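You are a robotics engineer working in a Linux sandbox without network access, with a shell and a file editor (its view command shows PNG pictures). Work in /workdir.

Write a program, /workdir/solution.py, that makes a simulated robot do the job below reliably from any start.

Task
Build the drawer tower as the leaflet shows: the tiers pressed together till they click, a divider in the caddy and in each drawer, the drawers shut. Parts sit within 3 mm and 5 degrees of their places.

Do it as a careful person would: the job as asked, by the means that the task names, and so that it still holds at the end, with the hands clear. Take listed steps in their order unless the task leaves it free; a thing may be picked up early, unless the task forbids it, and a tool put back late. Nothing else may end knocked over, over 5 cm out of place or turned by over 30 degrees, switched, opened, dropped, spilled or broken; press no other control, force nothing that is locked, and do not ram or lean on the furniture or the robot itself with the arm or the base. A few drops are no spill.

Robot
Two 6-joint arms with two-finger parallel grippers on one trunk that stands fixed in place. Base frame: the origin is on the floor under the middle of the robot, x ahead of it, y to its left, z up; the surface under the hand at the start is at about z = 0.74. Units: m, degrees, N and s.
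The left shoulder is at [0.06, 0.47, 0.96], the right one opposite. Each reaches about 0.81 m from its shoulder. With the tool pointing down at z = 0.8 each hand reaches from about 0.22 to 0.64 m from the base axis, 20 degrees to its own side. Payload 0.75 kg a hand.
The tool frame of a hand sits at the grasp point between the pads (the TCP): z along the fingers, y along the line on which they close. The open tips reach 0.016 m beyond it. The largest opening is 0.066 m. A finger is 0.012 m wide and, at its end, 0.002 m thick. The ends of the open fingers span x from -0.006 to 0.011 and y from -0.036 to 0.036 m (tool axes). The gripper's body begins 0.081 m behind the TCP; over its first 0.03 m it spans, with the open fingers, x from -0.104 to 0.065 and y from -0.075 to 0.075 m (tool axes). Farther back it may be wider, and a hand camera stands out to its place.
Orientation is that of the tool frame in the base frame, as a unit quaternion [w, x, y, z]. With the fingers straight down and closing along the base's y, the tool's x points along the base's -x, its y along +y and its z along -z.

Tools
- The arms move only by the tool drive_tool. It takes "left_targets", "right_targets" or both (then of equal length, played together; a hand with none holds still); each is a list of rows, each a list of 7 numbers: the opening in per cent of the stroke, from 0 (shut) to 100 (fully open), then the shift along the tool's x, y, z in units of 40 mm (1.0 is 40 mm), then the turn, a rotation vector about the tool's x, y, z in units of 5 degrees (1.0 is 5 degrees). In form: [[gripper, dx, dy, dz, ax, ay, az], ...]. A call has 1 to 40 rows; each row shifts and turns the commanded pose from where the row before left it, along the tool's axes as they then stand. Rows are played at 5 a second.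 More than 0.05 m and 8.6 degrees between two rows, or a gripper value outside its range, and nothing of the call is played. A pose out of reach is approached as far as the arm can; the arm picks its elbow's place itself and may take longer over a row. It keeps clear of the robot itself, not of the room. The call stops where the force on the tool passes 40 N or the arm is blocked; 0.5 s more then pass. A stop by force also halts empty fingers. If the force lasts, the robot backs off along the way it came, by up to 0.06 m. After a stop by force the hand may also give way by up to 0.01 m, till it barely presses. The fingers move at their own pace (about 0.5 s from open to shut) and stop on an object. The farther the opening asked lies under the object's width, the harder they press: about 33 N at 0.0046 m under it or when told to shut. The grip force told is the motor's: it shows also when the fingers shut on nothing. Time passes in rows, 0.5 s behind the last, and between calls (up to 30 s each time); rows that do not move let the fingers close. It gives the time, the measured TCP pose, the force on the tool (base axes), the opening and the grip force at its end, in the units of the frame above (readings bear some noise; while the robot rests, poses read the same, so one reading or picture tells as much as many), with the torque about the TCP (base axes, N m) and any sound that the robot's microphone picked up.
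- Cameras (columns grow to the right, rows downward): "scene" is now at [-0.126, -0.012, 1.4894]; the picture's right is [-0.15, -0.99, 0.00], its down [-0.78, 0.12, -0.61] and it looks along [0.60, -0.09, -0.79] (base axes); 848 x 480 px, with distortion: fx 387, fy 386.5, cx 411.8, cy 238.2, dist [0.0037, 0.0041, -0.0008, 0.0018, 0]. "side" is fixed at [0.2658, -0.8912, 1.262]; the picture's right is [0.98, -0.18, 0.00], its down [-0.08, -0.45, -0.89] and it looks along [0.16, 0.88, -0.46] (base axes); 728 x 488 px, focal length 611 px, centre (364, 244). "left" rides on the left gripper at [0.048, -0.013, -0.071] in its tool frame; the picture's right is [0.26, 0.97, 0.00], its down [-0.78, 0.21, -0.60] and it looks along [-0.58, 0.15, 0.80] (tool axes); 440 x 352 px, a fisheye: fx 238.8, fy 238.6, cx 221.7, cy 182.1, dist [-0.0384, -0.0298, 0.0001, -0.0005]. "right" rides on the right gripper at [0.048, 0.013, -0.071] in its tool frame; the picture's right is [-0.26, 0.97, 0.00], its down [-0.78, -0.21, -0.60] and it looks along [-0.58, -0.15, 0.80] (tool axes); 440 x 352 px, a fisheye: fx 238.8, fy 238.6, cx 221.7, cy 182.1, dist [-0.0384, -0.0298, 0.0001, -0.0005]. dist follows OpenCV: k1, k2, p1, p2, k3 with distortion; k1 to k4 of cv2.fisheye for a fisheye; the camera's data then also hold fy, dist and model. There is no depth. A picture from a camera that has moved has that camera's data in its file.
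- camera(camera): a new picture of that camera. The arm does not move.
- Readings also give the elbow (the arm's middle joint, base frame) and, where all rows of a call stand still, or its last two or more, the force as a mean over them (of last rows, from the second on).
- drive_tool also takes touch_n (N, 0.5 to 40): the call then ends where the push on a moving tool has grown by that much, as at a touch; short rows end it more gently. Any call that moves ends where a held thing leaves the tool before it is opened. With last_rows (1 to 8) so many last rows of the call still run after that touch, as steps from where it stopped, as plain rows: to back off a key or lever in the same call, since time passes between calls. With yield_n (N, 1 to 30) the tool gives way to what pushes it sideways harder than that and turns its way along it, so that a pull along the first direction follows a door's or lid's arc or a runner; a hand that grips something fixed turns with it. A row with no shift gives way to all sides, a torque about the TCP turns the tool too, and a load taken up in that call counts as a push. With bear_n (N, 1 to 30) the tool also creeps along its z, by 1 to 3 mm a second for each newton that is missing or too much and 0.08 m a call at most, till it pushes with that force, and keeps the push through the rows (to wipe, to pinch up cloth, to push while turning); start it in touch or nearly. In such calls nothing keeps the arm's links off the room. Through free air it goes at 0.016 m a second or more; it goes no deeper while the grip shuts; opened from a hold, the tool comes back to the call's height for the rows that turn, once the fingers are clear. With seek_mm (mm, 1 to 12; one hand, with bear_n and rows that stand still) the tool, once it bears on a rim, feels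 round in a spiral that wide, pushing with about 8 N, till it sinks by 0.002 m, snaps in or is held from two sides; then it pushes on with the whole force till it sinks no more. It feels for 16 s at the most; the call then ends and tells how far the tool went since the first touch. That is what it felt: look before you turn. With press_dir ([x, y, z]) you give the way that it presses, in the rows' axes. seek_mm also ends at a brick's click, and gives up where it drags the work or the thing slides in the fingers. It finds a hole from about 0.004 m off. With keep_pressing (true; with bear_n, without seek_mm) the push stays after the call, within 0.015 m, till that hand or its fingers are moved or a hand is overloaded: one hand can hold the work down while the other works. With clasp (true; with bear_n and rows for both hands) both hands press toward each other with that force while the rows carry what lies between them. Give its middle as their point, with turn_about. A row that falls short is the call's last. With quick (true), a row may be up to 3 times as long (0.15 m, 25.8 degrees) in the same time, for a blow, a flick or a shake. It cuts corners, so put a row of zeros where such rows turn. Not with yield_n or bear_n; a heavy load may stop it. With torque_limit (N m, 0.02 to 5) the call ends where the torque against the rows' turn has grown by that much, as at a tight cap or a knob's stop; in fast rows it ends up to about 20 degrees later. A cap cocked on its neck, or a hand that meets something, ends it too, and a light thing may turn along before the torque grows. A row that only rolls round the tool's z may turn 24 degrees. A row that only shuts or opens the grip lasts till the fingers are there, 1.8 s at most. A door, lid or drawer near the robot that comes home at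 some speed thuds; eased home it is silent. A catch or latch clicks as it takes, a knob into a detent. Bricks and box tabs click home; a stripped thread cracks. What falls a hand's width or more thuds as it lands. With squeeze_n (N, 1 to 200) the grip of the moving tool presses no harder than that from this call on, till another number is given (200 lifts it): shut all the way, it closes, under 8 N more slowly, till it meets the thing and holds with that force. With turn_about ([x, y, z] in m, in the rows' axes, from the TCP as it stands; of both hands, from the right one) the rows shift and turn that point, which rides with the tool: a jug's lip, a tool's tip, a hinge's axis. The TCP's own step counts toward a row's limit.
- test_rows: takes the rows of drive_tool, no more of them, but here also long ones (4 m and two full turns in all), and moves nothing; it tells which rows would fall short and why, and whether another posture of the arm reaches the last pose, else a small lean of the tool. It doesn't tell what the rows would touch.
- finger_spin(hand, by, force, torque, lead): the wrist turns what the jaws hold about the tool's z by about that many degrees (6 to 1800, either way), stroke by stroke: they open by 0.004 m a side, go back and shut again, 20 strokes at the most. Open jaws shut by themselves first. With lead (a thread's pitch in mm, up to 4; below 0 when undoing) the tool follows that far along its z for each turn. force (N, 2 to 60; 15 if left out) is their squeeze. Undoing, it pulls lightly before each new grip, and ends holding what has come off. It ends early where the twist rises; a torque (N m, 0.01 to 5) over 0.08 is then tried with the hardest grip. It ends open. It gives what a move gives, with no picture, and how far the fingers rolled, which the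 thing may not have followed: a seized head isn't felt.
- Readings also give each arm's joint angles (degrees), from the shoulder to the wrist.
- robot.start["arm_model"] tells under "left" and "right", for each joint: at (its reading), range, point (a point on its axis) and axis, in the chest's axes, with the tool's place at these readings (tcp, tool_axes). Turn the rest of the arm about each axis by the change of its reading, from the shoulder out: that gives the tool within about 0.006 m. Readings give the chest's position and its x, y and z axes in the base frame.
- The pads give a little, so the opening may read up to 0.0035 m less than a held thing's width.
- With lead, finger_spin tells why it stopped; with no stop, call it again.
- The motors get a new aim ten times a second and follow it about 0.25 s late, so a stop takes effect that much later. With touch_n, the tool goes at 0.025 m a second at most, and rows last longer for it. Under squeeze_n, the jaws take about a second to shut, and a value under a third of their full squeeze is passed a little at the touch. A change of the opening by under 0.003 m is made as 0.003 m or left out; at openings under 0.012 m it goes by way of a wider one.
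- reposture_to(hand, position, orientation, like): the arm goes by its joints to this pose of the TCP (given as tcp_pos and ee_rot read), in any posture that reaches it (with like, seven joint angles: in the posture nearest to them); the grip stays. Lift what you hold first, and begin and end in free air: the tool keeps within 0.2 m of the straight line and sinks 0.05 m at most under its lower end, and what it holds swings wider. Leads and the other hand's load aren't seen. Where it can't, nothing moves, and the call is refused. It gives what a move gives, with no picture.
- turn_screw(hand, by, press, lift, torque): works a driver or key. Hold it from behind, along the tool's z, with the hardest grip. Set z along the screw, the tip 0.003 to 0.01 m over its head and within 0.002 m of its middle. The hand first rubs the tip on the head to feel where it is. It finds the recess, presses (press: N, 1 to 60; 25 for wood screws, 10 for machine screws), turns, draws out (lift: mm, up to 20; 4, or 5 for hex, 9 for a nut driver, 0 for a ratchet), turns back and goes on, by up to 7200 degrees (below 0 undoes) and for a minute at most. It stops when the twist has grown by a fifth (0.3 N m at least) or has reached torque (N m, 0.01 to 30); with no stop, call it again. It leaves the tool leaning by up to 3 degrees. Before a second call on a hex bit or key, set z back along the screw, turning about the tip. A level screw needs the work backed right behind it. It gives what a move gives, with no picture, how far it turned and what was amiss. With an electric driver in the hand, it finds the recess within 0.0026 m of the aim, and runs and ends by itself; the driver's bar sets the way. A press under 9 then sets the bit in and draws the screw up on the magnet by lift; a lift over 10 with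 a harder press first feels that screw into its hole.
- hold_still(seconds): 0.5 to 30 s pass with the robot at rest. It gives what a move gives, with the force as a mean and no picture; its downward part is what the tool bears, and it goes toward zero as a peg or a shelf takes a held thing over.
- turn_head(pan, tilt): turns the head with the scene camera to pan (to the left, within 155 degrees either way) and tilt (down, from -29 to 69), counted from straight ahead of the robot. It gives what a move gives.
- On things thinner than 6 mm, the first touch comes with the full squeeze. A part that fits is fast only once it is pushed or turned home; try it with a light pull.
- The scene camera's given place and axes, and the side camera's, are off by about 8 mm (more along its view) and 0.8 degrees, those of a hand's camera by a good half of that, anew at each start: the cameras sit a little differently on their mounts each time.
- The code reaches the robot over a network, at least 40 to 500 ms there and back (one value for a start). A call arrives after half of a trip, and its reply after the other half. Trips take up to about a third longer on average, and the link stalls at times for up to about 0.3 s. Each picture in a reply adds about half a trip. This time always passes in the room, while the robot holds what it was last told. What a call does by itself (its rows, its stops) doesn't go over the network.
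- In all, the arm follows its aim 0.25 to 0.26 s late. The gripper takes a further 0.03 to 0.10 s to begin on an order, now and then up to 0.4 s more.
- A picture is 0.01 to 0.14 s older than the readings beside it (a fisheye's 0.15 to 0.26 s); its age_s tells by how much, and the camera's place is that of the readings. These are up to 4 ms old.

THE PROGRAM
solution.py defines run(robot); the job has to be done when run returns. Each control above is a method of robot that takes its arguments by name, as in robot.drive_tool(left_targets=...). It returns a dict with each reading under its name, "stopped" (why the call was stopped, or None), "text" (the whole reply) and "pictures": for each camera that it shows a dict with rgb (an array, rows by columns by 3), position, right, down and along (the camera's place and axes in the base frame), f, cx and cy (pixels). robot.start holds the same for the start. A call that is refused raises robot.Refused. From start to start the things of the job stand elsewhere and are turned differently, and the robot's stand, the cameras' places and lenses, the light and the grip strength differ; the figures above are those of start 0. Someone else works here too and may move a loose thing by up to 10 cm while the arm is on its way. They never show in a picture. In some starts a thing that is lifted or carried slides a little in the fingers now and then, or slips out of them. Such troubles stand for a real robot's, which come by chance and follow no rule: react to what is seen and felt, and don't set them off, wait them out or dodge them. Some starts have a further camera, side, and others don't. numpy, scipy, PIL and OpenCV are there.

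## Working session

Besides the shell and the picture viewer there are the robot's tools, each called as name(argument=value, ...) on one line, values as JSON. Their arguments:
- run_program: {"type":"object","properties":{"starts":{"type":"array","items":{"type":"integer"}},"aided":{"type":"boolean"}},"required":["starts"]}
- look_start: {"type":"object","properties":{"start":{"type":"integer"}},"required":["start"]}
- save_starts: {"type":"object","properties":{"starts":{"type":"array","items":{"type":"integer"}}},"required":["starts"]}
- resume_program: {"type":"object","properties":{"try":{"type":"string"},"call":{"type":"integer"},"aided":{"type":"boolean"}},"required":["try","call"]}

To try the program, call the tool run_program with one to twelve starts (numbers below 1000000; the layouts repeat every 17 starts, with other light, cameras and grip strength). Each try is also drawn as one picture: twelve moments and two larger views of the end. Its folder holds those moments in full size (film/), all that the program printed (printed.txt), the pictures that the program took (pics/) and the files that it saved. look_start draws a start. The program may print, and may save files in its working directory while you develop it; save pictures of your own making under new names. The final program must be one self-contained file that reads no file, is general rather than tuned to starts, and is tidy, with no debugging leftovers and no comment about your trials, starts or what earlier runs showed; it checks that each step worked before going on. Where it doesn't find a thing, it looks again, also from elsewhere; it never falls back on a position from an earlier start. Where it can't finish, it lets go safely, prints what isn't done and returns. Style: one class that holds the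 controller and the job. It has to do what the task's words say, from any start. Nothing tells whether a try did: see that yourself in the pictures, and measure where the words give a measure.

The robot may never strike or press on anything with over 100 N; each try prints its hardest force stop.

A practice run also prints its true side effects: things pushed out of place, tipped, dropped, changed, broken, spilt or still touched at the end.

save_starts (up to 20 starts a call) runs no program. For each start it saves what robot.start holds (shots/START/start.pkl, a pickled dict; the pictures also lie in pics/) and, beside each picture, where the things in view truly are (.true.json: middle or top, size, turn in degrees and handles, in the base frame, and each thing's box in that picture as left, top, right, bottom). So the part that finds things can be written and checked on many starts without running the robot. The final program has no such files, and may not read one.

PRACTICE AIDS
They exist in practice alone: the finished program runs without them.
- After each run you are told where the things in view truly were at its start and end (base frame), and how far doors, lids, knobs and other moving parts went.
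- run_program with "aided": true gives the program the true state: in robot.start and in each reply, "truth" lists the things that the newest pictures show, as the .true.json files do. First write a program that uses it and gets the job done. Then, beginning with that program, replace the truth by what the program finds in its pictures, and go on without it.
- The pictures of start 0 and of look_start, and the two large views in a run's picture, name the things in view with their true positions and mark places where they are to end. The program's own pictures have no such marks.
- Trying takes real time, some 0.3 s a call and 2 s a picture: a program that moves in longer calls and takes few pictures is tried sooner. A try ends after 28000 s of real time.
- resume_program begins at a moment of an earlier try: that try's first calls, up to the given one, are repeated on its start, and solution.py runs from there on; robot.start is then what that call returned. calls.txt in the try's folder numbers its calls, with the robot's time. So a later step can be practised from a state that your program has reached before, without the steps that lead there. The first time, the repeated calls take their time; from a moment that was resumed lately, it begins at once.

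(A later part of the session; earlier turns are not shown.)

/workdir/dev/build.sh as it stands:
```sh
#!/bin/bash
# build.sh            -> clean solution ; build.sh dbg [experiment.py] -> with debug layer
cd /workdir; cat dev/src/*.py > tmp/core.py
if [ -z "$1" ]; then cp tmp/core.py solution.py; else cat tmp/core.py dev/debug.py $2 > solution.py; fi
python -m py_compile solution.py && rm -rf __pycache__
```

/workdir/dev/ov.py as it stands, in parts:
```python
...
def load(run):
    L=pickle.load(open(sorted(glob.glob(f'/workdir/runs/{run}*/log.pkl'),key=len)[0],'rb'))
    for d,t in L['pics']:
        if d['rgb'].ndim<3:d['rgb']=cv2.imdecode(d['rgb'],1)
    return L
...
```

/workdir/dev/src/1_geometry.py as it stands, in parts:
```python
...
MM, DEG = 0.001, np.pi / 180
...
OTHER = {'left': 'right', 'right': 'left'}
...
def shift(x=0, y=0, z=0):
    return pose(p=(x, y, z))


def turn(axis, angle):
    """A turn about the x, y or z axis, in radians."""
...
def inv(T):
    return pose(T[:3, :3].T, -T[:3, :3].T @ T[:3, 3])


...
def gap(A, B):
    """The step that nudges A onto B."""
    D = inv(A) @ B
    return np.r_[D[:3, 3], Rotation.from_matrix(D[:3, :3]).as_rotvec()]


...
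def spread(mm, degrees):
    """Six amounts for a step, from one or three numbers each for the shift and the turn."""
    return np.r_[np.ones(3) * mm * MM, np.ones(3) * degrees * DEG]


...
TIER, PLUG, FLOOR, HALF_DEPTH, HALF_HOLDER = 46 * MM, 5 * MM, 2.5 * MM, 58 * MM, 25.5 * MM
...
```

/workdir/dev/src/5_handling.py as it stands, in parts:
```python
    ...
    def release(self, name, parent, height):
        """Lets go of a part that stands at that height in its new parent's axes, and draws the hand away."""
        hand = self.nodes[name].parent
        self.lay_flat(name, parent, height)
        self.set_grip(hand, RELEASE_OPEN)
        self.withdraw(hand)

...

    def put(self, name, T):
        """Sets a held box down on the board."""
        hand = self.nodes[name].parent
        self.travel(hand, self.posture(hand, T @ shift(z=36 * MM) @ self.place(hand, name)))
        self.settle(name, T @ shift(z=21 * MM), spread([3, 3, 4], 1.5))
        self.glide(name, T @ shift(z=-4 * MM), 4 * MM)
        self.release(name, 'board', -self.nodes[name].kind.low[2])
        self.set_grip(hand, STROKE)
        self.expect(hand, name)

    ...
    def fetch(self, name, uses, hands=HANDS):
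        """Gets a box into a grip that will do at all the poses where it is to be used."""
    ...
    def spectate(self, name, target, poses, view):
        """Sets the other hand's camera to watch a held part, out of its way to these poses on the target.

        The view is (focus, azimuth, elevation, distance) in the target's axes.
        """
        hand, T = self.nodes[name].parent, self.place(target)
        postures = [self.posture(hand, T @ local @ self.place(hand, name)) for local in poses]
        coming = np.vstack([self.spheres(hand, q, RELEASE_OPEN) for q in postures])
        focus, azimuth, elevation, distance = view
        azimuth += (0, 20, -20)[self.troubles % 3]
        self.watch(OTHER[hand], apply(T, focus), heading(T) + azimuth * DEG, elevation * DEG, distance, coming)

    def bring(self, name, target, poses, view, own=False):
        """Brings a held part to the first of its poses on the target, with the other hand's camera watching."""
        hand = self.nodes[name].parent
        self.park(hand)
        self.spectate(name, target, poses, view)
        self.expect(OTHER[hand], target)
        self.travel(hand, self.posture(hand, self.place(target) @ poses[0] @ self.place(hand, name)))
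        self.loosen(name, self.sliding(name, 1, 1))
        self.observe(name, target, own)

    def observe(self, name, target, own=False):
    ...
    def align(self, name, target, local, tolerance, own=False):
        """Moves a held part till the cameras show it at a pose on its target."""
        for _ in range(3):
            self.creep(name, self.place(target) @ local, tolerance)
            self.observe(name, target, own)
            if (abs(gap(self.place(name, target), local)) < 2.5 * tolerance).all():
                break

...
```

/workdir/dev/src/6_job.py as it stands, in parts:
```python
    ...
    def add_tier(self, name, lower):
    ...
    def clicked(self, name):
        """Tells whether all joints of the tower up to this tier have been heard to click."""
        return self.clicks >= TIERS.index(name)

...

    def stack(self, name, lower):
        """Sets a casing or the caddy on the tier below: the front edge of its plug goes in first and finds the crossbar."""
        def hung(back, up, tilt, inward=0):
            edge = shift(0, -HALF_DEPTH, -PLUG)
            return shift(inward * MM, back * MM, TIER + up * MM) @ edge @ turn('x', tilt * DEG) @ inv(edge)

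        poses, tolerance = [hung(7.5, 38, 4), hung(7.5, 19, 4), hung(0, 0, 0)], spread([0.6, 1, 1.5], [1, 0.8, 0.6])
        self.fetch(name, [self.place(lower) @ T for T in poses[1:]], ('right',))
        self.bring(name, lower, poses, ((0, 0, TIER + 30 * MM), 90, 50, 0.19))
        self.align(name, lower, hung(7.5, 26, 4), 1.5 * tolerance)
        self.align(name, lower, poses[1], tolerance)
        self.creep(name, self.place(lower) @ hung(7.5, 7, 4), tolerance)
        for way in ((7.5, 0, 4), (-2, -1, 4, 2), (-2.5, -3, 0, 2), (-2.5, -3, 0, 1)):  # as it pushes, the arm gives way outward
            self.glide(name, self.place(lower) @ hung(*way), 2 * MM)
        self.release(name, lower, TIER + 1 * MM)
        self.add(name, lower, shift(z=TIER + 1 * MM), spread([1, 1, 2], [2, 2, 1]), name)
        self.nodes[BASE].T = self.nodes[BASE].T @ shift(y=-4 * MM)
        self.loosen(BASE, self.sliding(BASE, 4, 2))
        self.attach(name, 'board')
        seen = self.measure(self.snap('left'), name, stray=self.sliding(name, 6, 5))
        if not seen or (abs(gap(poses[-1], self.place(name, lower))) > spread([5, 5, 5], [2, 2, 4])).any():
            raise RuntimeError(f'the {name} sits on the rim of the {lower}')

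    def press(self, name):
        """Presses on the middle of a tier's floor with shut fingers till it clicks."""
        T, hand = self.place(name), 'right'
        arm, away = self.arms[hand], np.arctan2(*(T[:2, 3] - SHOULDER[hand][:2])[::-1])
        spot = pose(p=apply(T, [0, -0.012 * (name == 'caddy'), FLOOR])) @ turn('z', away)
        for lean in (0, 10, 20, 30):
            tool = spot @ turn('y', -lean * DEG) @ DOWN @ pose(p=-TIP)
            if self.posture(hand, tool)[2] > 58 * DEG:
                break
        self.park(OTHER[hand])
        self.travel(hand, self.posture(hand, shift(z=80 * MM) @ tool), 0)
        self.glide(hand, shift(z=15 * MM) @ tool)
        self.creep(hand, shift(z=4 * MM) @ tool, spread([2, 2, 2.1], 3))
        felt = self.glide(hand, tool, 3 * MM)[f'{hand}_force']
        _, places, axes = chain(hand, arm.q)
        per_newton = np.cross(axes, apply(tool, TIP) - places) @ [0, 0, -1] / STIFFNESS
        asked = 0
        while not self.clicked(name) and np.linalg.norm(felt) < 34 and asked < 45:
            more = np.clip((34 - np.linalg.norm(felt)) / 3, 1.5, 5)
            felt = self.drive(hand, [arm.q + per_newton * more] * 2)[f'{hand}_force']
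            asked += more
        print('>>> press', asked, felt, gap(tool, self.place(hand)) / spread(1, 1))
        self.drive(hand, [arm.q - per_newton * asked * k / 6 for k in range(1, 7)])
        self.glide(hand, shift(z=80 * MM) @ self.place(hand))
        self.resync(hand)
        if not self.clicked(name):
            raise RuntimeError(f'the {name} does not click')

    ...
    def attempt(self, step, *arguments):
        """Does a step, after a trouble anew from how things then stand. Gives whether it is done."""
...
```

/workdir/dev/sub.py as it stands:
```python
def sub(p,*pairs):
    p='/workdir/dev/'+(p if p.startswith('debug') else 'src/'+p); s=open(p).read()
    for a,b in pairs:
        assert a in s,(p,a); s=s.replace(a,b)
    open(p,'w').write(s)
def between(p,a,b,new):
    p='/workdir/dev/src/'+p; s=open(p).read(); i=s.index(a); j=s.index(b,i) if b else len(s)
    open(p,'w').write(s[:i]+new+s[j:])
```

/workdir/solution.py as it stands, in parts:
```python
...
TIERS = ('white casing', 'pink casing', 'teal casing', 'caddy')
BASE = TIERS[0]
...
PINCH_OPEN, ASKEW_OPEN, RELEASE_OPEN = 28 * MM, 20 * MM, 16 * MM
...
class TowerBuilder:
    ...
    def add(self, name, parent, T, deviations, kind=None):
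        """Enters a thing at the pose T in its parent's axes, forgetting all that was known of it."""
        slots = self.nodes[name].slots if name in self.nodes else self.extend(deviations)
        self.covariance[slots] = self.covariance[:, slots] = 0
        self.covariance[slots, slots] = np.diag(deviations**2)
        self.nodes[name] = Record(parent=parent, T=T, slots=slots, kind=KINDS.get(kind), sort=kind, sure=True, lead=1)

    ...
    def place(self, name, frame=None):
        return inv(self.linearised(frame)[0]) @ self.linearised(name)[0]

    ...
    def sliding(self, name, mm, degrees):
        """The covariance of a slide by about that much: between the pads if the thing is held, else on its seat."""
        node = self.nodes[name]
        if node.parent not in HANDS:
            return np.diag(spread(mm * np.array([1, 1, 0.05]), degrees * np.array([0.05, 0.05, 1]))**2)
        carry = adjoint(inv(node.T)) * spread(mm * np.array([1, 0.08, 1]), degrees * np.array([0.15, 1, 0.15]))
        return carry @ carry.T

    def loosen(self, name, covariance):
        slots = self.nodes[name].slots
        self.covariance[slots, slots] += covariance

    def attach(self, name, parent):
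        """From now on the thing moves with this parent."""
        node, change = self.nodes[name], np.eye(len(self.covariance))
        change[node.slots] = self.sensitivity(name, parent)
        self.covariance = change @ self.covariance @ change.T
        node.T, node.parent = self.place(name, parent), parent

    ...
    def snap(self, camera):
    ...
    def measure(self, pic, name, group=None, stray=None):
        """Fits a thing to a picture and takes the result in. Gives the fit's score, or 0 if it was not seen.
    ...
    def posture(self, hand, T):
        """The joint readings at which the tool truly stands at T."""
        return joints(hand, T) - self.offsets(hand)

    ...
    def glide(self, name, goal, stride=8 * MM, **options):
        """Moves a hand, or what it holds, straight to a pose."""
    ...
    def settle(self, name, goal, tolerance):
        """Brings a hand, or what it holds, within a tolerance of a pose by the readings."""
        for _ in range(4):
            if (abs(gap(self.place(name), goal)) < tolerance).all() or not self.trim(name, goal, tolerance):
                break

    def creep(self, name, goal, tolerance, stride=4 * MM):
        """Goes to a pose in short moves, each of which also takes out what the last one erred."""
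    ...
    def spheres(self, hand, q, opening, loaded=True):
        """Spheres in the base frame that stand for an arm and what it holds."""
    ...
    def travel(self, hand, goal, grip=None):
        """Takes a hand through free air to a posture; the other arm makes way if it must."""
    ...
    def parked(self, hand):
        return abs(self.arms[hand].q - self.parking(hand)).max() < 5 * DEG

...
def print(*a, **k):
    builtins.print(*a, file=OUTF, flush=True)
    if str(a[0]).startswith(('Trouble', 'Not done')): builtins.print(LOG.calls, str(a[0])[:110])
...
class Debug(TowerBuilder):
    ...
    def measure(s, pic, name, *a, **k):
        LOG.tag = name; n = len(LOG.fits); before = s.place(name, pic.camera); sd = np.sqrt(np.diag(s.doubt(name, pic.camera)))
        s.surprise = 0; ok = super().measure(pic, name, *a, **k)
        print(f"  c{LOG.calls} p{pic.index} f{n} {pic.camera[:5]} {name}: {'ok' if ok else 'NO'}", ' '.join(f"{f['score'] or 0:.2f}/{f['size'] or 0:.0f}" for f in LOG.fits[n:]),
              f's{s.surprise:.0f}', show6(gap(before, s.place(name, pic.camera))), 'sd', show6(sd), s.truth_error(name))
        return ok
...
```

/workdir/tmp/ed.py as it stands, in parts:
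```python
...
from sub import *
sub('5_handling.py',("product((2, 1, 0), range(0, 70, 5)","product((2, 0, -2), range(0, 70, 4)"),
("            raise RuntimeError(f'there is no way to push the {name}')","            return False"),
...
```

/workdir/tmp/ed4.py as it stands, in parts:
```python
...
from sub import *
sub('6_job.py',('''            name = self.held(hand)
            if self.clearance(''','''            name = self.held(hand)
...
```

```bash
cd /workdir; cat dev/src/1_geometry.py; cat dev/debug.py; cat tmp/exp.py
```

```text
"""Builds the drawer tower of the leaflet with two soft arms.

The head camera finds the parts and the hand cameras measure them by fitting their edges. A Kalman filter
joins these fits into one picture of the parts, the joints' offsets and the cameras' mounts. One arm brings a
part to its place while the other watches, and every step is looked at before the next one begins.

Poses are 4 x 4 matrices in metres, and small steps are (shift, rotation vector) in the axes of the thing moved.
"""
import itertools
import time
from types import SimpleNamespace as Record

import cv2
import numpy as np
from scipy.ndimage import grey_dilation
from scipy.optimize import least_squares
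from scipy.spatial.distance import cdist
from scipy.spatial.transform import Rotation
from scipy.special import erf

MM, DEG = 0.001, np.pi / 180
HANDS = ('left', 'right')
OTHER = {'left': 'right', 'right': 'left'}


# ---------------------------------------------------------------- poses

def pose(R=np.eye(3), p=(0, 0, 0)):
    T = np.eye(4)
    T[:3, :3], T[:3, 3] = R, p
    return T


def shift(x=0, y=0, z=0):
    return pose(p=(x, y, z))


def turn(axis, angle):
    """A turn about the x, y or z axis, in radians."""
    i, j = {'x': (1, 2), 'y': (2, 0), 'z': (0, 1)}[axis]
    T = np.eye(4)
    T[i, i] = T[j, j] = np.cos(angle)
    T[j, i], T[i, j] = np.sin(angle), -np.sin(angle)
    return T


def inv(T):
    return pose(T[:3, :3].T, -T[:3, :3].T @ T[:3, 3])


def apply(T, points):
    return np.asarray(points) @ T[:3, :3].T + T[:3, 3]


def unit(v):
    return v / (np.linalg.norm(v, axis=-1, keepdims=True) + 1e-12)


def nudge(T, step):
    return T @ pose(cv2.Rodrigues(np.array(step[3:], float))[0], step[:3])


def gap(A, B):
    """The step that nudges A onto B."""
    D = inv(A) @ B
    return np.r_[D[:3, 3], Rotation.from_matrix(D[:3, :3]).as_rotvec()]


def adjoint(T):
    """Carries a small step from the axes of T to those in which T is given."""
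    R, (x, y, z) = T[:3, :3], T[:3, 3]
    return np.block([[R, np.array([[0, -z, y], [z, 0, -x], [-y, x, 0]]) @ R], [np.zeros((3, 3)), R]])


def spread(mm, degrees):
    """Six amounts for a step, from one or three numbers each for the shift and the turn."""
    return np.r_[np.ones(3) * mm * MM, np.ones(3) * degrees * DEG]


def heading(T):
    return np.arctan2(T[1, 0], T[0, 0])


def lattice(low, high, pitch):
    """Points about a pitch apart that fill a rectangle in the plane z = 0."""
    return np.array(list(itertools.product(*(np.linspace(a, b, int((b - a) / pitch) + 2) for a, b in zip(low, high)), [0])))


# ---------------------------------------------------------------- the robot

SHOULDER = {'left': np.array([0.06, 0.47, 0.96]), 'right': np.array([0.06, -0.47, 0.96])}
JOINT_SIGNS = {'left': np.array([-1, 1, 1, -1, 1, -1]), 'right': np.ones(6)}
LINKS = (('z', shift()), ('y', shift(0.06, 0, 0.3) @ turn('y', -np.pi / 2)), ('y', shift(0.3)),
         ('x', shift()), ('y', shift()), ('x', shift(0.1997) @ turn('y', np.pi / 2)))
LOWEST, HIGHEST = np.array([[-120, -80, 36, -150, 14, -170], [120, 66, 160, 150, 118, 170]]) * DEG
SAG = np.array([0, -0.33, 0.15, 0, -0.12, 0]) * DEG           # a joint's aim less its angle, without friction
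SLACK = np.array([0.08, 0.72, 0.28, 0.21, 0.19, 0.18]) * DEG  # how far friction keeps a joint behind its aim
STIFFNESS = np.array([45, 280, 240, 10, 40, 10])              # N m for each radian between aim and angle
OFFSET = np.array([1, 1, 1, 2.2, 2.2, 2.2]) * DEG             # lasting error of a joint's reading
WANDER = np.array([0.2, 0.3, 0.3, 0.35, 0.35, 0.35]) * DEG    # the part of that error that changes with posture
STROKE = 66 * MM
TIP = np.array([4.5, 0, 15]) * MM
DOWN = turn('y', np.pi)


def chain(hand, q):
    """The tool's pose at the joint angles q, and each joint's place and axis."""
    T, places, axes = pose(p=SHOULDER[hand]), [], []
    for angle, (axis, link) in zip(q, LINKS):
        places.append(T[:3, 3])
        axes.append(T[:3, 'xyz'.index(axis)])
        T = T @ turn(axis, angle) @ link
    return T, np.array(places), np.array(axes)


def joints(hand, T):
    """The joint angles that put the tool at T; beyond its reach the arm comes out stretched."""
    upper, bend = np.hypot(0.3, 0.06), np.arctan2(0.06, 0.3)
    w = (T @ inv(LINKS[5][1]))[:3, 3] - SHOULDER[hand]
    elbow = np.arccos(np.clip((w @ w - upper**2 - 0.3**2) / (2 * upper * 0.3), -1, 1))
    waist = np.arctan2(w[1], w[0])
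    lift = np.arctan2(np.hypot(*w[:2]), w[2]) - np.arctan2(0.3 * np.sin(elbow), upper + 0.3 * np.cos(elbow)) - bend
    M = inv(turn('z', waist) @ turn('y', lift + elbow + bend - np.pi / 2)) @ T @ turn('y', -np.pi / 2)
    return np.array([waist, lift, elbow + bend, np.arctan2(M[1, 0], -M[2, 0]),
                     np.arccos(np.clip(M[0, 0], -1, 1)), np.arctan2(M[0, 1], M[0, 2])])


def leeway(q):
    """How far the posture is from the nearest limit of a joint."""
    return np.minimum(q - LOWEST, HIGHEST - q).min()


def finger_edge(back, front, outer):
    """A point on an edge of the finger on the +y side, so many mm back from its tip, with the jaws shut."""
    x = 9.2 + 0.223 * back if front else -0.185 * back
    return np.array([x, outer * min(2.5 + 0.375 * back, 32), 15 - back]) * MM


FINGER = np.array([finger_edge(back, *edge) for back in (*range(0, 48, 6), *range(48, 97, 12))
                   for edge in itertools.product((0, 1), repeat=2)])
PALM = np.array([(x, y, z, 5) for x in (-25, 0, 25) for y in range(-72, 73, 24) for z in (-84, -110)]
                + [(x, y, -100, 20) for x in (-86, -60, -35) for y in (-15, 15)]
                + [(48, y, z, 18) for y in (-13, 13) for z in (-82, -100)]
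                + [(x, 0, z, 40) for x in (-75, -35, 0) for z in (-130, -165)] + [(0, 0, -200, 45)]) * MM


def hand_spheres(opening):
    """Spheres (centre and radius) that stand for a hand, in its tool's axes."""
    finger = np.c_[FINGER + [0, opening / 2, 0], np.zeros(len(FINGER))]
    return np.vstack([finger, finger * [1, -1, 1, 1], PALM])


def arm_spheres(places):
    shoulder, elbow, wrist = places[1:4]
    return np.c_[np.vstack([np.linspace(shoulder, elbow, 6), np.linspace(elbow, wrist, 7)]), np.full(13, 0.05)]


# ---------------------------------------------------------------- the parts

FACES = np.array([[0, 1, 3, 2], [4, 6, 7, 5], [0, 4, 5, 1], [2, 3, 7, 6], [0, 2, 6, 4], [1, 5, 7, 3]])
EDGES = [(*sorted(set(FACES[f]) & set(FACES[g])), f, g) for f in range(6) for g in range(f) if f // 2 != g // 2]


def block(x0, x1, y0, y1, z0, z1, z1_back=None):
    """The corners of a block given in mm; its top may slope up to the back."""
    corners = np.array(list(itertools.product(sorted((x0, x1)), (y0, y1), (z0, z1))), float)
    if z1_back is not None:
        corners[[3, 7], 2] = z1_back
    return corners * MM


def make_shape(blocks, plain=(), step=3 * MM):
    """A union of blocks with points along its edges; plain blocks hide what is behind them but give no edges."""
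    corners = np.array([*blocks, *plain])
    quads = corners[:, FACES]
    normal = unit(np.cross(quads[:, :, 2] - quads[:, :, 0], quads[:, :, 3] - quads[:, :, 1]))
    offset = (normal * quads[:, :, 0]).sum(-1)
    rows = []
    for k, (a, b, f, g) in itertools.product(range(len(blocks)), EDGES):
        length = np.linalg.norm(corners[k, b] - corners[k, a])
        n = int(length / step + 0.3) if length > 1.5 * step else 0
        rows += [(k, a, b, f, g, (i + 0.5) / n) for i in range(n)]
    rows = np.array(rows)
    k, a, b, f, g = rows[:, :5].astype(int).T
    along = corners[k, b] - corners[k, a]
    points, nf, ng = corners[k, a] + along * rows[:, 5:], normal[k, f], normal[k, g]
    past_f, past_g, across = ((np.einsum('kfi,ni->nkf', normal, points + 0.2 * MM * d) < offset + 1e-7).all(2).any(1)
                              for d in (nf - ng, ng - nf, nf + ng))
    concave = across & (past_f != past_g)
    keep = concave | ~(past_f | past_g | across)
    sides = np.stack([np.where(past_f[:, None], -nf, nf), np.where(past_g[:, None], -ng, ng)], 1)
    return Record(normal=normal, offset=offset, low=corners.min(1), high=corners.max(1), step=step,
                  points=points[keep], along=unit(along)[keep], sides=sides[keep], concave=concave[keep],
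                  edge=(k * 64 + a * 8 + b)[keep], plate=len(corners) == 1)


def hides(shape, eye, points):
    """Tells for each point whether the shape stands between it and the eye."""
    rate = ((points - eye) @ shape.normal.reshape(-1, 3).T).reshape(len(points), *shape.offset.shape)
    t = (shape.offset - shape.normal @ eye - 0.05 * MM) / np.where(abs(rate) < 1e-12, 1e-12, rate)
    enter, leave = np.where(rate <= -1e-12, t, 0).max(2), np.where(rate > -1e-12, t, 1).min(2)
    return (enter < np.minimum(leave, 1)).any(1)


def ribs(inside, y, top):
    return [block(s * inside, s * (inside - 4.5), y + a, y + a + 2.4, 2.5, top) for s in (-1, 1) for a in (-4.55, 2.15)]


def make_kind(blocks, extras, colour, walls):
    """A kind of part. Walls are (x, y, height of the rim in mm, heading of the wall in degrees) of good grips."""
    fine, coarse = make_shape(blocks, extras), make_shape([*blocks, *extras], step=7 * MM)
    half_turn = shift(y=fine.points[:, 1].min() + fine.points[:, 1].max()) @ turn('z', np.pi)
    return Record(fine=fine, coarse=coarse, low=fine.low.min(0), high=fine.high.max(0), half_turn=half_turn,
                  colour=colour, walls=walls)


# Each part has its origin in the middle of its seat, with -y to its front and z up.
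TIER, PLUG, FLOOR, HALF_DEPTH, HALF_HOLDER = 46 * MM, 5 * MM, 2.5 * MM, 58 * MM, 25.5 * MM
SEAT = [block(-46, 46, -58, 58, 0, 2.5), block(-42.8, 42.8, -54.8, 54.8, -5, 0)]
CASING = SEAT + [block(-46, -43.5, -58, 58, 2.5, 46), block(43.5, 46, -58, 58, 2.5, 46),
                 block(-43.5, 43.5, 55.5, 58, 2.5, 46), block(-43.5, 43.5, -58, -55, 40, 46)]
CADDY = SEAT + [block(-46, -43.5, -58, 58, 2.5, 36, 62), block(43.5, 46, -58, 58, 2.5, 36, 62),
                block(-43.5, 43.5, 55.5, 58, 2.5, 61.4, 62), block(-43.5, 43.5, -58, -55.5, 2.5, 36, 36.6)]
DRAWER = [block(-42, 42, -58, 53, 0, 2.5), block(-42, -40, -58, 53, 2.5, 34), block(40, 42, -58, 53, 2.5, 34),
          block(-40, 40, 51, 53, 2.5, 34), block(-45, 45, -60.4, -58, 0, 40)]
KNOB = [block(-5.5, 5.5, -76.5, -68, 14.5, 25.5), block(-3, 3, -68, -60.4, 17, 23)]
KNOB_FRONT = np.array([0, -77.5, 22.5]) * MM  # of a shut drawer, in its casing's axes
CASING_WALLS = [(0, 56.75, 46, 0)] + [(x, y, 46, 90) for x in (-44.75, 44.75) for y in (0, -20, 20)]

# Colours are ranges of (log brightness, log red/green, log blue/green) against the grey of the board.
WHITE = ((0.18, 9), (-0.05, 0.09), (-0.09, 0.05))
KINDS = {
    'white casing': make_kind(CASING, [], WHITE, CASING_WALLS),
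    'pink casing': make_kind(CASING, [], ((-0.5, 9), (0.28, 9), (-0.08, 0.2)), CASING_WALLS),
    'teal casing': make_kind(CASING, [], ((-9, 9), (-9, -0.18), (-0.2, 0.2)), CASING_WALLS),
    'caddy': make_kind(CADDY, ribs(43.5, 8, 42.5), WHITE,
                       [(0, 56.75, 62, 0), (0, -56.75, 36, 0)]
                       + [(x, y, 49 + 0.224 * y, 90) for x in (-44.75, 44.75) for y in (-18, 32)]),
    'drawer': make_kind(DRAWER, ribs(40, 1, 30.5) + KNOB, ((0.08, 9), (0.03, 0.17), (-0.26, -0.09)),
                        [(x, -59.2, 40, 0) for x in (-21, 21)] + [(0, 52, 34, 0)]
                        + [(x, y, 34, 90) for x in (-41, 41) for y in (-22, 24)]),
    'shut drawer': make_kind(DRAWER[-1:], DRAWER[:-1] + ribs(40, 1, 30.5) + KNOB, None, []),
    'purple divider': make_kind([block(-38.5, 38.5, -1.5, 1.5, 0, 29)], [], ((-9, 0), (0.08, 9), (0.17, 9)),
                                [(x, 0, 29, 0) for x in (0, -10, 10)]),
    'yellow divider': make_kind([block(-42.5, 42.5, -1.5, 1.5, 0, 46)], [], ((-9, 9), (0, 0.3), (-9, -0.58)),
                                [(x, 0, 46, 0) for x in (0, -10, 10)]),
    'holder': make_kind([block(-25.5, 25.5, -9.5, 9.5, 2, 12)], [block(-44, 44, -3, 3, 0, 1.9)], None, []),
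}
BOARD = np.array([0.37, 0.165])
BOARD_TOP, BOARD_THICKNESS = 0.753, 13 * MM


# ======== debugging layer (dev only)
import pickle, time, traceback, os, builtins
RESUME = None
OUTF = open('dbg.txt', 'w')
def print(*a, **k):
    builtins.print(*a, file=OUTF, flush=True)
    if str(a[0]).startswith(('Trouble', 'Not done')): builtins.print(LOG.calls, str(a[0])[:110])
np.set_printoptions(precision=2, suppress=True, linewidth=200)
KNAME = {id(k): n for n, k in KINDS.items()}
LOG = Record(pics=[], fits=[], calls=0, tag='', truth=None, moves=[], drives=[], t=0)
_locate, _prepare = locate, prepare
def show6(s): return np.round(s / spread(1, 1), 1)
def prepare(data):
    pic = _prepare(data); pic.index = len(LOG.pics); LOG.pics.append(({**data, 'rgb': cv2.imencode('.jpg', np.asarray(data['rgb'], np.uint8), [cv2.IMWRITE_JPEG_QUALITY, 97, cv2.IMWRITE_JPEG_SAMPLING_FACTOR, cv2.IMWRITE_JPEG_SAMPLING_FACTOR_444])[1]}, LOG.truth)); return pic
def locate(pic, group, others, guesses, covariance):
    t = time.process_time(); fit = _locate(pic, group, others, guesses, covariance)
    LOG.fits.append(dict(pic=pic.index, group=[(KNAME[id(k)], T) for k, T in group], others=[(KNAME[id(k)], T) for k, T in others],
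                         guesses=guesses, cov=covariance, T=fit and fit.T, score=fit and fit.score, size=fit and fit.size, tag=LOG.tag, secs=time.process_time() - t))
    return fit
class Spy:
    def __init__(s, robot): s._r = robot; s.start = robot.start; s.Refused = robot.Refused; LOG.truth = robot.start.get('truth')
    def __getattr__(s, name):
        def call(**k):
            r = getattr(s._r, name)(**k); LOG.calls += 1
            if name == 'camera': LOG.truth = r.get('truth')
            else:
                LOG.t = r.get('t'); LOG.moves.append((LOG.calls, name, k, {a: b for a, b in r.items() if a not in ('pictures', 'truth')}))
                odd = [l for l in r['text'].split('\n') if l and not l.startswith(('left_', 'right_', 't:', 'chest', 'head pan', 'left joints allow', 'right joints allow', 'stops so far'))]
                if odd: print('   !!', LOG.calls, odd)
            return r
        return call
class Debug(TowerBuilder):
    def truth_error(s, name):
        node = s.nodes[name]; sort = node.sort
        if sort == 'holder': name = s.family(name)[-1]; node = s.nodes[name]; sort = node.sort
        if not LOG.truth or sort == 'holder': return ''
        things = LOG.truth['things'] if isinstance(LOG.truth, dict) else LOG.truth
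        if isinstance(things, dict): things = [t for v in things.values() for t in (v['things'] if isinstance(v, dict) else v)]
        c = apply(s.place(name), {'drawer': [0, -.0118, .02], 'shut drawer': [0, -.0118, .02], 'caddy': [0, 0, .0285]}.get(sort, (node.kind.low + node.kind.high) / 2))
        near = [t for t in things if all(w in t['name'] for w in sort.replace('shut', '').split())]
        if not near: return ''
        t = min(near, key=lambda t: np.linalg.norm(c - t['centre'])); m = 180 if 'divider' in sort else 360
        s.terr = (c - t['centre']) * 1e3
        return f"T {np.round((c - t['centre']) * 1e3, 1)} {(heading(s.place(name)) / DEG - t['yaw'] + m / 2) % m - m / 2:.1f} {np.arccos(min(1, s.place(name)[2, 2])) / DEG:.1f}/{t['tilt']}"
    def measure(s, pic, name, *a, **k):
        LOG.tag = name; n = len(LOG.fits); before = s.place(name, pic.camera); sd = np.sqrt(np.diag(s.doubt(name, pic.camera)))
        s.surprise = 0; ok = super().measure(pic, name, *a, **k)
        print(f"  c{LOG.calls} p{pic.index} f{n} {pic.camera[:5]} {name}: {'ok' if ok else 'NO'}", ' '.join(f"{f['score'] or 0:.2f}/{f['size'] or 0:.0f}" for f in LOG.fits[n:]),
              f's{s.surprise:.0f}', show6(gap(before, s.place(name, pic.camera))), 'sd', show6(sd), s.truth_error(name))
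        return ok
    def orient(s, pic, name):
        before = s.nodes[name].lead; T = s.nodes[name].T; super().orient(pic, name)
        if s.nodes[name].lead != before: print(f"  lead {name} {s.nodes[name].lead:.2f}", 'flipped' * bool(abs(T - s.nodes[name].T).max() > 1))
    def drive(s, hand, path, *a, **k):
        arm = s.arms[hand]; before = arm.q, arm.way, arm.aim
        r = super().drive(hand, path, *a, **k)
        LOG.drives.append((LOG.calls, hand, *before, np.array(path), arm.q, arm.way, arm.aim)); return r
    def observe(s, name, target, *a):
        T = super().observe(name, target, *a); e = []
        for n in (name, target if target in TIERS else s.nodes[target].parent):
            s.terr = None; s.truth_error(n); e.append(s.terr)
        print(f'> c{LOG.calls} rel', show6(gap(pose(), T @ (turn('z', np.pi) if T[0, 0] < 0 else pose()))), 'off', None if e[0] is None or e[1] is None else np.round((e[0] - e[1]) @ s.place(target)[:3, :3], 1))
        return T
    def checkpoint(s, tag):
        print(f'== {tag}: call {LOG.calls} t {LOG.t}')
        state = {k: v for k, v in s.__dict__.items() if k != 'robot' and not callable(v)}
        state['nodes'] = {k: Record(**{**vars(n), 'kind': None}) for k, n in s.nodes.items()}
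        pickle.dump(state, open(f'state_{LOG.calls}.pkl', 'wb'))
    def restore(s, path):
        s.__dict__.update(pickle.load(open(path, 'rb')))
        for n in s.nodes.values(): n.kind = KINDS.get(n.sort)
def traced_method(name):
    def method(s, *a, **k):
        if name == 'attempt': s.checkpoint(f'{a[0].__name__} {list(a[1:])}')
        elif name == 'get_clear': s.checkpoint('get_clear')
        else: print(f'- c{LOG.calls} {name}', [x for x in a if isinstance(x, str)])
        return getattr(TowerBuilder, name)(s, *a, **k)
    method.__name__ = name
    return method
STEPS = ('attempt', 'fit_drawer', 'fit_divider', 'stack', 'shut', 'press', 'get_clear', 'find', 'set_down')
for _n in STEPS + ('prod', 'swivel_', 'draw_out', 'finish', 'inspect', 'pick', 'put', 'relocate', 'align', 'release', 'recover'):
    if hasattr(TowerBuilder, _n) and _n not in Debug.__dict__: setattr(Debug, _n, traced_method(_n))
def run(robot):
    t = time.process_time()
    if RESUME:
        b = Debug.__new__(Debug); b.robot = Spy(robot); b.restore(RESUME); LOG.calls = int(RESUME.split('_')[-1][:-4])
    else: b = Debug(Spy(robot))
    try: experiment(b)
    except Exception: print(traceback.format_exc()[-700:]); builtins.print(traceback.format_exc().splitlines()[-1])
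    b.checkpoint('end'); print('cpu', time.process_time() - t, 'pics', len(LOG.pics))
    pickle.dump(LOG.__dict__, open('log.pkl', 'wb'))
def experiment(b): b.build()
def experiment(b):
    b.attempt(b.find_parts); b.done=1; b.review(); b.home=b.site=b.choose_site()
    name=max(b.loose('purple divider'),key=lambda n:b.centre(n)[0])
    b.checkpoint('take')
    b.take_divider(name,[[b.site@shift(0,0,z)@turn('z',f) for z in (.15,.12,.095)] for f in (0,np.pi)])
    b.measure(b.snap('left'),name); print('opening',b.arms['left'].opening, 'in hand',show6(gap(pose(),b.place('left',name)@pose(p=TIP)@DOWN)))
    b.park(); b.measure(b.snap('left'),name); b.snap('scene'); builtins.print('OK',b.arms['left'].opening)
```

```bash
cd /workdir; cat dev/sub.py; cat dev/sweep.py; cat dev/sum.sh; cat dev/show.sh; for d in runs/0*; do if [ -f $d/dbg.txt ] && grep -q "slipped" $d/dbg.txt; then echo $d $(awk '/^- c[0-9]+ pick/{n++} /slipped/{print n, $0}' $d/dbg.txt | head -3 | cut -c1-70) total $(grep -c '^- c[0-9]* pick' $d/dbg.txt); fi; done
```

```text
def sub(p,*pairs):
    p='/workdir/dev/'+(p if p.startswith('debug') else 'src/'+p); s=open(p).read()
    for a,b in pairs:
        assert a in s,(p,a); s=s.replace(a,b)
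    open(p,'w').write(s)
def between(p,a,b,new):
    p='/workdir/dev/src/'+p; s=open(p).read(); i=s.index(a); j=s.index(b,i) if b else len(s)
    open(p,'w').write(s[:i]+new+s[j:])
"""sweep.py RUN..: tier stacking: belief error before, tool drift (tier axes) in each call, outcome"""
import sys,re,pickle,numpy as np
sys.path.insert(0,'/workdir/dev');sys.path.insert(0,'/workdir/tmp')
from tiers import things
from core import *
np.set_printoptions(precision=1,suppress=True,linewidth=250)
for run in sys.argv[1:]:
    L=pickle.load(open(f'runs/{run}/log.pkl','rb'));M={c:r for c,n,k,r in L['moves']};lines=open(f'runs/{run}/dbg.txt').read().split('\n')
    for i,l in enumerate(lines):
        m=re.match(r"- c(\d+) release \['(\w+ casing|caddy)', '(\w+) casing",l)
        if not m:continue
        rel=next(x for x in lines[i::-1] if x.startswith('> c'));c0=int(rel.split()[1][1:]);v=[np.array(x.split(),float) for x in re.findall(r'\[([^\]]*)\]',rel)]
        p=int(re.search(r' p(\d+) ',next(x for x in lines[i:] if ' p' in x and x.startswith('  c'))).group(1))
        cs=[c for c in M if c<c0][-1:]+[c for c in M if c0<c<=int(m.group(1))]
        T=[chain('right',TowerBuilder.read_joints(M[c],'right'))[0] for c in cs]
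        out='';yaw=180
        for d,t in L['pics'][p:p+4]:
            th={x['name'].split()[0] if 'caddy' not in x['name'] else 'caddy':x for x in things(t) if 'casing' in x['name'] or 'caddy' in x['name']};lo,up=m.group(3),m.group(2).split()[0]
            if lo in th and up in th:
                yaw=th[lo]['yaw'];out=f"{(np.array(th[up]['centre'])-th[lo]['centre'])@turn('z',yaw*DEG)[:3,:3]*1e3} y{th[up]['yaw']-yaw:.0f} t{th[up]['tilt']}";break
        R=turn('z',yaw*DEG)[:3,:3];D=np.array([(x-T[0])[:3,3]@R*1e3 for x in T[1:]])+v[0][:3]
        print(run[9:],m.group(2)[:4],'RIM' if 'rim' in ' '.join(lines[i:i+4]) else '   ','off',v[1] if len(v)>1 else '','x',D[-5:,0],'y',D[-4:,1],'z',D[-4:,2]-46,out)
#!/bin/bash
# sum.sh RUN [from] -> only the notable lines
/workdir/dev/show.sh $1 "$2" | grep -E '^(==|>|Trouble|Not done|[A-Za-z]*Error|cpu)|NO |!!| s([3-9][0-9]|[0-9]{3,}) '
#!/bin/bash
# show.sh RUN [from-pattern] -> compact dbg.txt
f=$(ls -d /workdir/runs/$1* | head -1)/dbg.txt; if [ -n "$2" ]; then sed -n "/$2/,\$p" $f; else cat $f; fi | sed -E 's/ sd \[[^]]*\]//; s/\[ +/[/g; s/ +/ /g; s/\. / /g; s/\.\]/]/g; s/-0 /0 /g; s/ (divider|casing)//g; s/holder of /H-/' | cut -c1-${W:-170}
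runs/018_start2 6 Trouble: the purple divider 3 has slipped out of the fingers. total 7
runs/031_start0 1 Trouble: the white casing has slipped out of the fingers. total 5
runs/033_start40 6 Trouble: the drawer 2 has slipped out of the fingers. total 16
runs/033_start44 3 Trouble: the white casing has slipped out of the fingers. total 15
runs/033_start45 8 Trouble: the teal casing has slipped out of the fingers. total 13
runs/034_start62 11 Trouble: the purple divider 3 has slipped out of the fingers. 14 Trouble: the purple divider 3 has slipped out of the fingers. total 17
```

```bash
cd /workdir; cat > tmp/e.py <<'EOF'
import sys; sys.path.insert(0,'/workdir/dev')
from sub import *
sub('1_geometry.py',("TIER, PLUG, FLOOR, HALF_DEPTH, HALF_HOLDER = 46 * MM, 5 * MM, 2.5 * MM, 58 * MM, 25.5 * MM\n",
"TIER, PLUG, FLOOR, HALF_HOLDER = 46 * MM, 5 * MM, 2.5 * MM, 25.5 * MM\nPLUG_CORNER = shift(42.8 * MM, 54.8 * MM, -PLUG)\n"))
between('6_job.py','    def stack(self','    def press(self','''    def stack(self, name, lower):
        """Sets a casing or the caddy on the tier below: a back corner of its plug dips in and slides into its corner."""
        def hung(inside, up, roll=2.5, pitch=3.5):
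            tilt = PLUG_CORNER @ turn('y', roll * DEG) @ turn('x', -pitch * DEG) @ inv(PLUG_CORNER)
            return shift(-0.75 * inside * MM, -inside * MM, TIER + up * MM) @ tilt

        poses, tolerance = [hung(6, 38), hung(6, 18), shift(z=TIER)], spread([0.8, 1, 1.5], [0.8, 0.6, 0.6])
        self.fetch(name, [self.place(lower) @ T for T in poses[1:]], ('right',))
        self.bring(name, lower, poses, ((0, 0, TIER + 30 * MM), 90, 50, 0.19))
        self.align(name, lower, hung(6, 25), 1.5 * tolerance)
        self.align(name, lower, poses[1], tolerance)
        self.creep(name, self.place(lower) @ hung(6, 6), tolerance)
        for way in ((6, -0.5), (-2.5, -0.5), (-1.5, -1, 0, 1.5)):
            self.glide(name, self.place(lower) @ hung(*way), 2 * MM)
        self.release(name, lower, TIER + 1 * MM)
        self.add(name, lower, shift(z=TIER + 1 * MM), spread([1, 1, 2], [2, 2, 1]), name)
        self.loosen(BASE, self.sliding(BASE, 4, 2))
        self.attach(name, 'board')
        seen = self.measure(self.snap('left'), name, stray=self.sliding(name, 6, 5))
        if not seen or (abs(gap(poses[-1], self.place(name, lower))) > spread([5, 5, 5], [2, 2, 4])).any():
            raise RuntimeError(f'the {name} sits on the rim of the {lower}')

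''')
sub('5_handling.py',("""    def put(self, name, T):
        \"\"\"Sets a held box down on the board.\"\"\"
        hand = self.nodes[name].parent
        self.travel(hand, self.posture(hand, T @ shift(z=36 * MM) @ self.place(hand, name)))
        self.settle(name, T @ shift(z=21 * MM), spread([3, 3, 4], 1.5))
        self.glide(name, T @ shift(z=-4 * MM), 4 * MM)
""","""    def lower(self, name, goal):
        \"\"\"Lowers a held part to a pose in short moves, or till it is felt to stand: it may hang lower than believed.\"\"\"
        hand, least = self.nodes[name].parent, 12
        for _ in range(12):
            height = max(0, gap(goal, self.place(name))[2] - 5 * MM)
            felt = self.glide(name, goal @ shift(z=height), 3 * MM)[f'{hand}_force'][2]
            if height == 0 or felt > least + 9:
                break
            least = min(least, felt)

    def stand(self, name, T):
        \"\"\"Stands a held part on the board.\"\"\"
        hand = self.nodes[name].parent
        self.travel(hand, self.posture(hand, T @ shift(z=36 * MM) @ self.place(hand, name)))
        self.settle(name, T @ shift(z=21 * MM), spread([3, 3, 4], 1.5))
        self.lower(name, T @ shift(z=-4 * MM))

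    def put(self, name, T):
        \"\"\"Sets a held box down on the board.\"\"\"
        hand = self.nodes[name].parent
        self.stand(name, T)
"""),
("""        coming = np.vstack([self.spheres(hand, q, RELEASE_OPEN) for q in postures])
""","""        way = np.linspace(self.arms[hand].q, postures[0], 8)[3:-1]
        coming = np.vstack([self.spheres(hand, q, RELEASE_OPEN) for q in (*way, *postures)])
"""),
("""        self.travel(hand, self.posture(hand, self.place(target) @ poses[0] @ self.place(hand, name)))
""","""        self.travel(hand, self.posture(hand, self.place(target) @ poses[0] @ self.place(hand, name)))
        if self.parked(OTHER[hand]):
            self.spectate(name, target, poses, view)
"""))
EOF
python tmp/e.py; cp tmp/exp.py tmp/exp_far.py
cat > tmp/exp_stack.py <<'EOF'
def experiment(b):
    b.attempt(b.find_parts); b.done=1; b.attempt(b.found_tower); b.done=2
    for lower,upper in zip(TIERS,TIERS[1:]):
        for k in range(3):
            if not b.clicked(upper): b.attempt(b.stack,upper,lower)
        def seal(name,lower):
            if not b.clicked(name): b.press(name)
            b.add_tier(name,lower)
        if upper!='caddy': b.attempt(seal,upper,lower)
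EOF
dev/build.sh dbg tmp/exp_stack.py; python -c "import ast;ast.parse(open('solution.py').read())"
python - <<'EOF'
import pickle,numpy as np,re,glob
np.set_printoptions(precision=1,suppress=True,linewidth=200)
for run in sorted(glob.glob('/workdir/runs/034_*'))[:12]:
    L=pickle.load(open(run+'/log.pkl','rb'));M={c:(k,r) for c,n,k,r in L['moves']};t=open(run+'/dbg.txt').read()
    out=[]
    for m in re.finditer(r"- c(\d+) release \['[^']*', 'board'",t):
        c=int(m.group(1));h='left' if 'left_targets' in M[c][0] else 'right'
        out.append([M[x][1][h+'_force'][2] for x in (c-2,c-1,c) if x in M])
    print(run[-7:],out)
EOF
```

```text
start51 [[0.8, 1.3, 8.5]]
start52 [[3.6, 2.1, 15.3], [3.6, 3.2, 8.7], [-5.9, 2.4, 10.0]]
start53 [[2.6, 3.2, 9.5], [2.9, 2.6, 7.6]]
start54 [[3.8, 4.0, 9.5], [2.2, 1.4, 8.5], [-5.1, 3.5, 11.3]]
start55 [[-5.4, 2.9, 10.8], [1.8, 1.8, 9.2], [-5.2, 2.3, 10.1], [7.5, 9.3, 27.5]]
start59 [[3.9, 1.5, 13.0], [1.9, 2.7, 6.3]]
start61 [[3.4, 3.2, 9.6], [1.7, 2.6, 5.8]]
start62 [[1.8, 3.9, 7.6], [0.1, -0.1, 6.5], [2.5, 3.1, 10.3], [3.5, 3.9, 10.2]]
start63 [[3.5, 3.4, 7.4], [3.1, 4.1, 10.7], [3.3, 3.9, 9.6], [-5.9, 4.4, 17.4]]
start64 [[2.8, 1.2, 9.1]]
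start66 [[-5.5, 2.3, 19.7], [0.9, 3.1, 8.1], [-6.9, 3.6, 13.2], [3.9, 4.5, 17.7]]
start67 [[1.1, -0.6, 7.3]]
```

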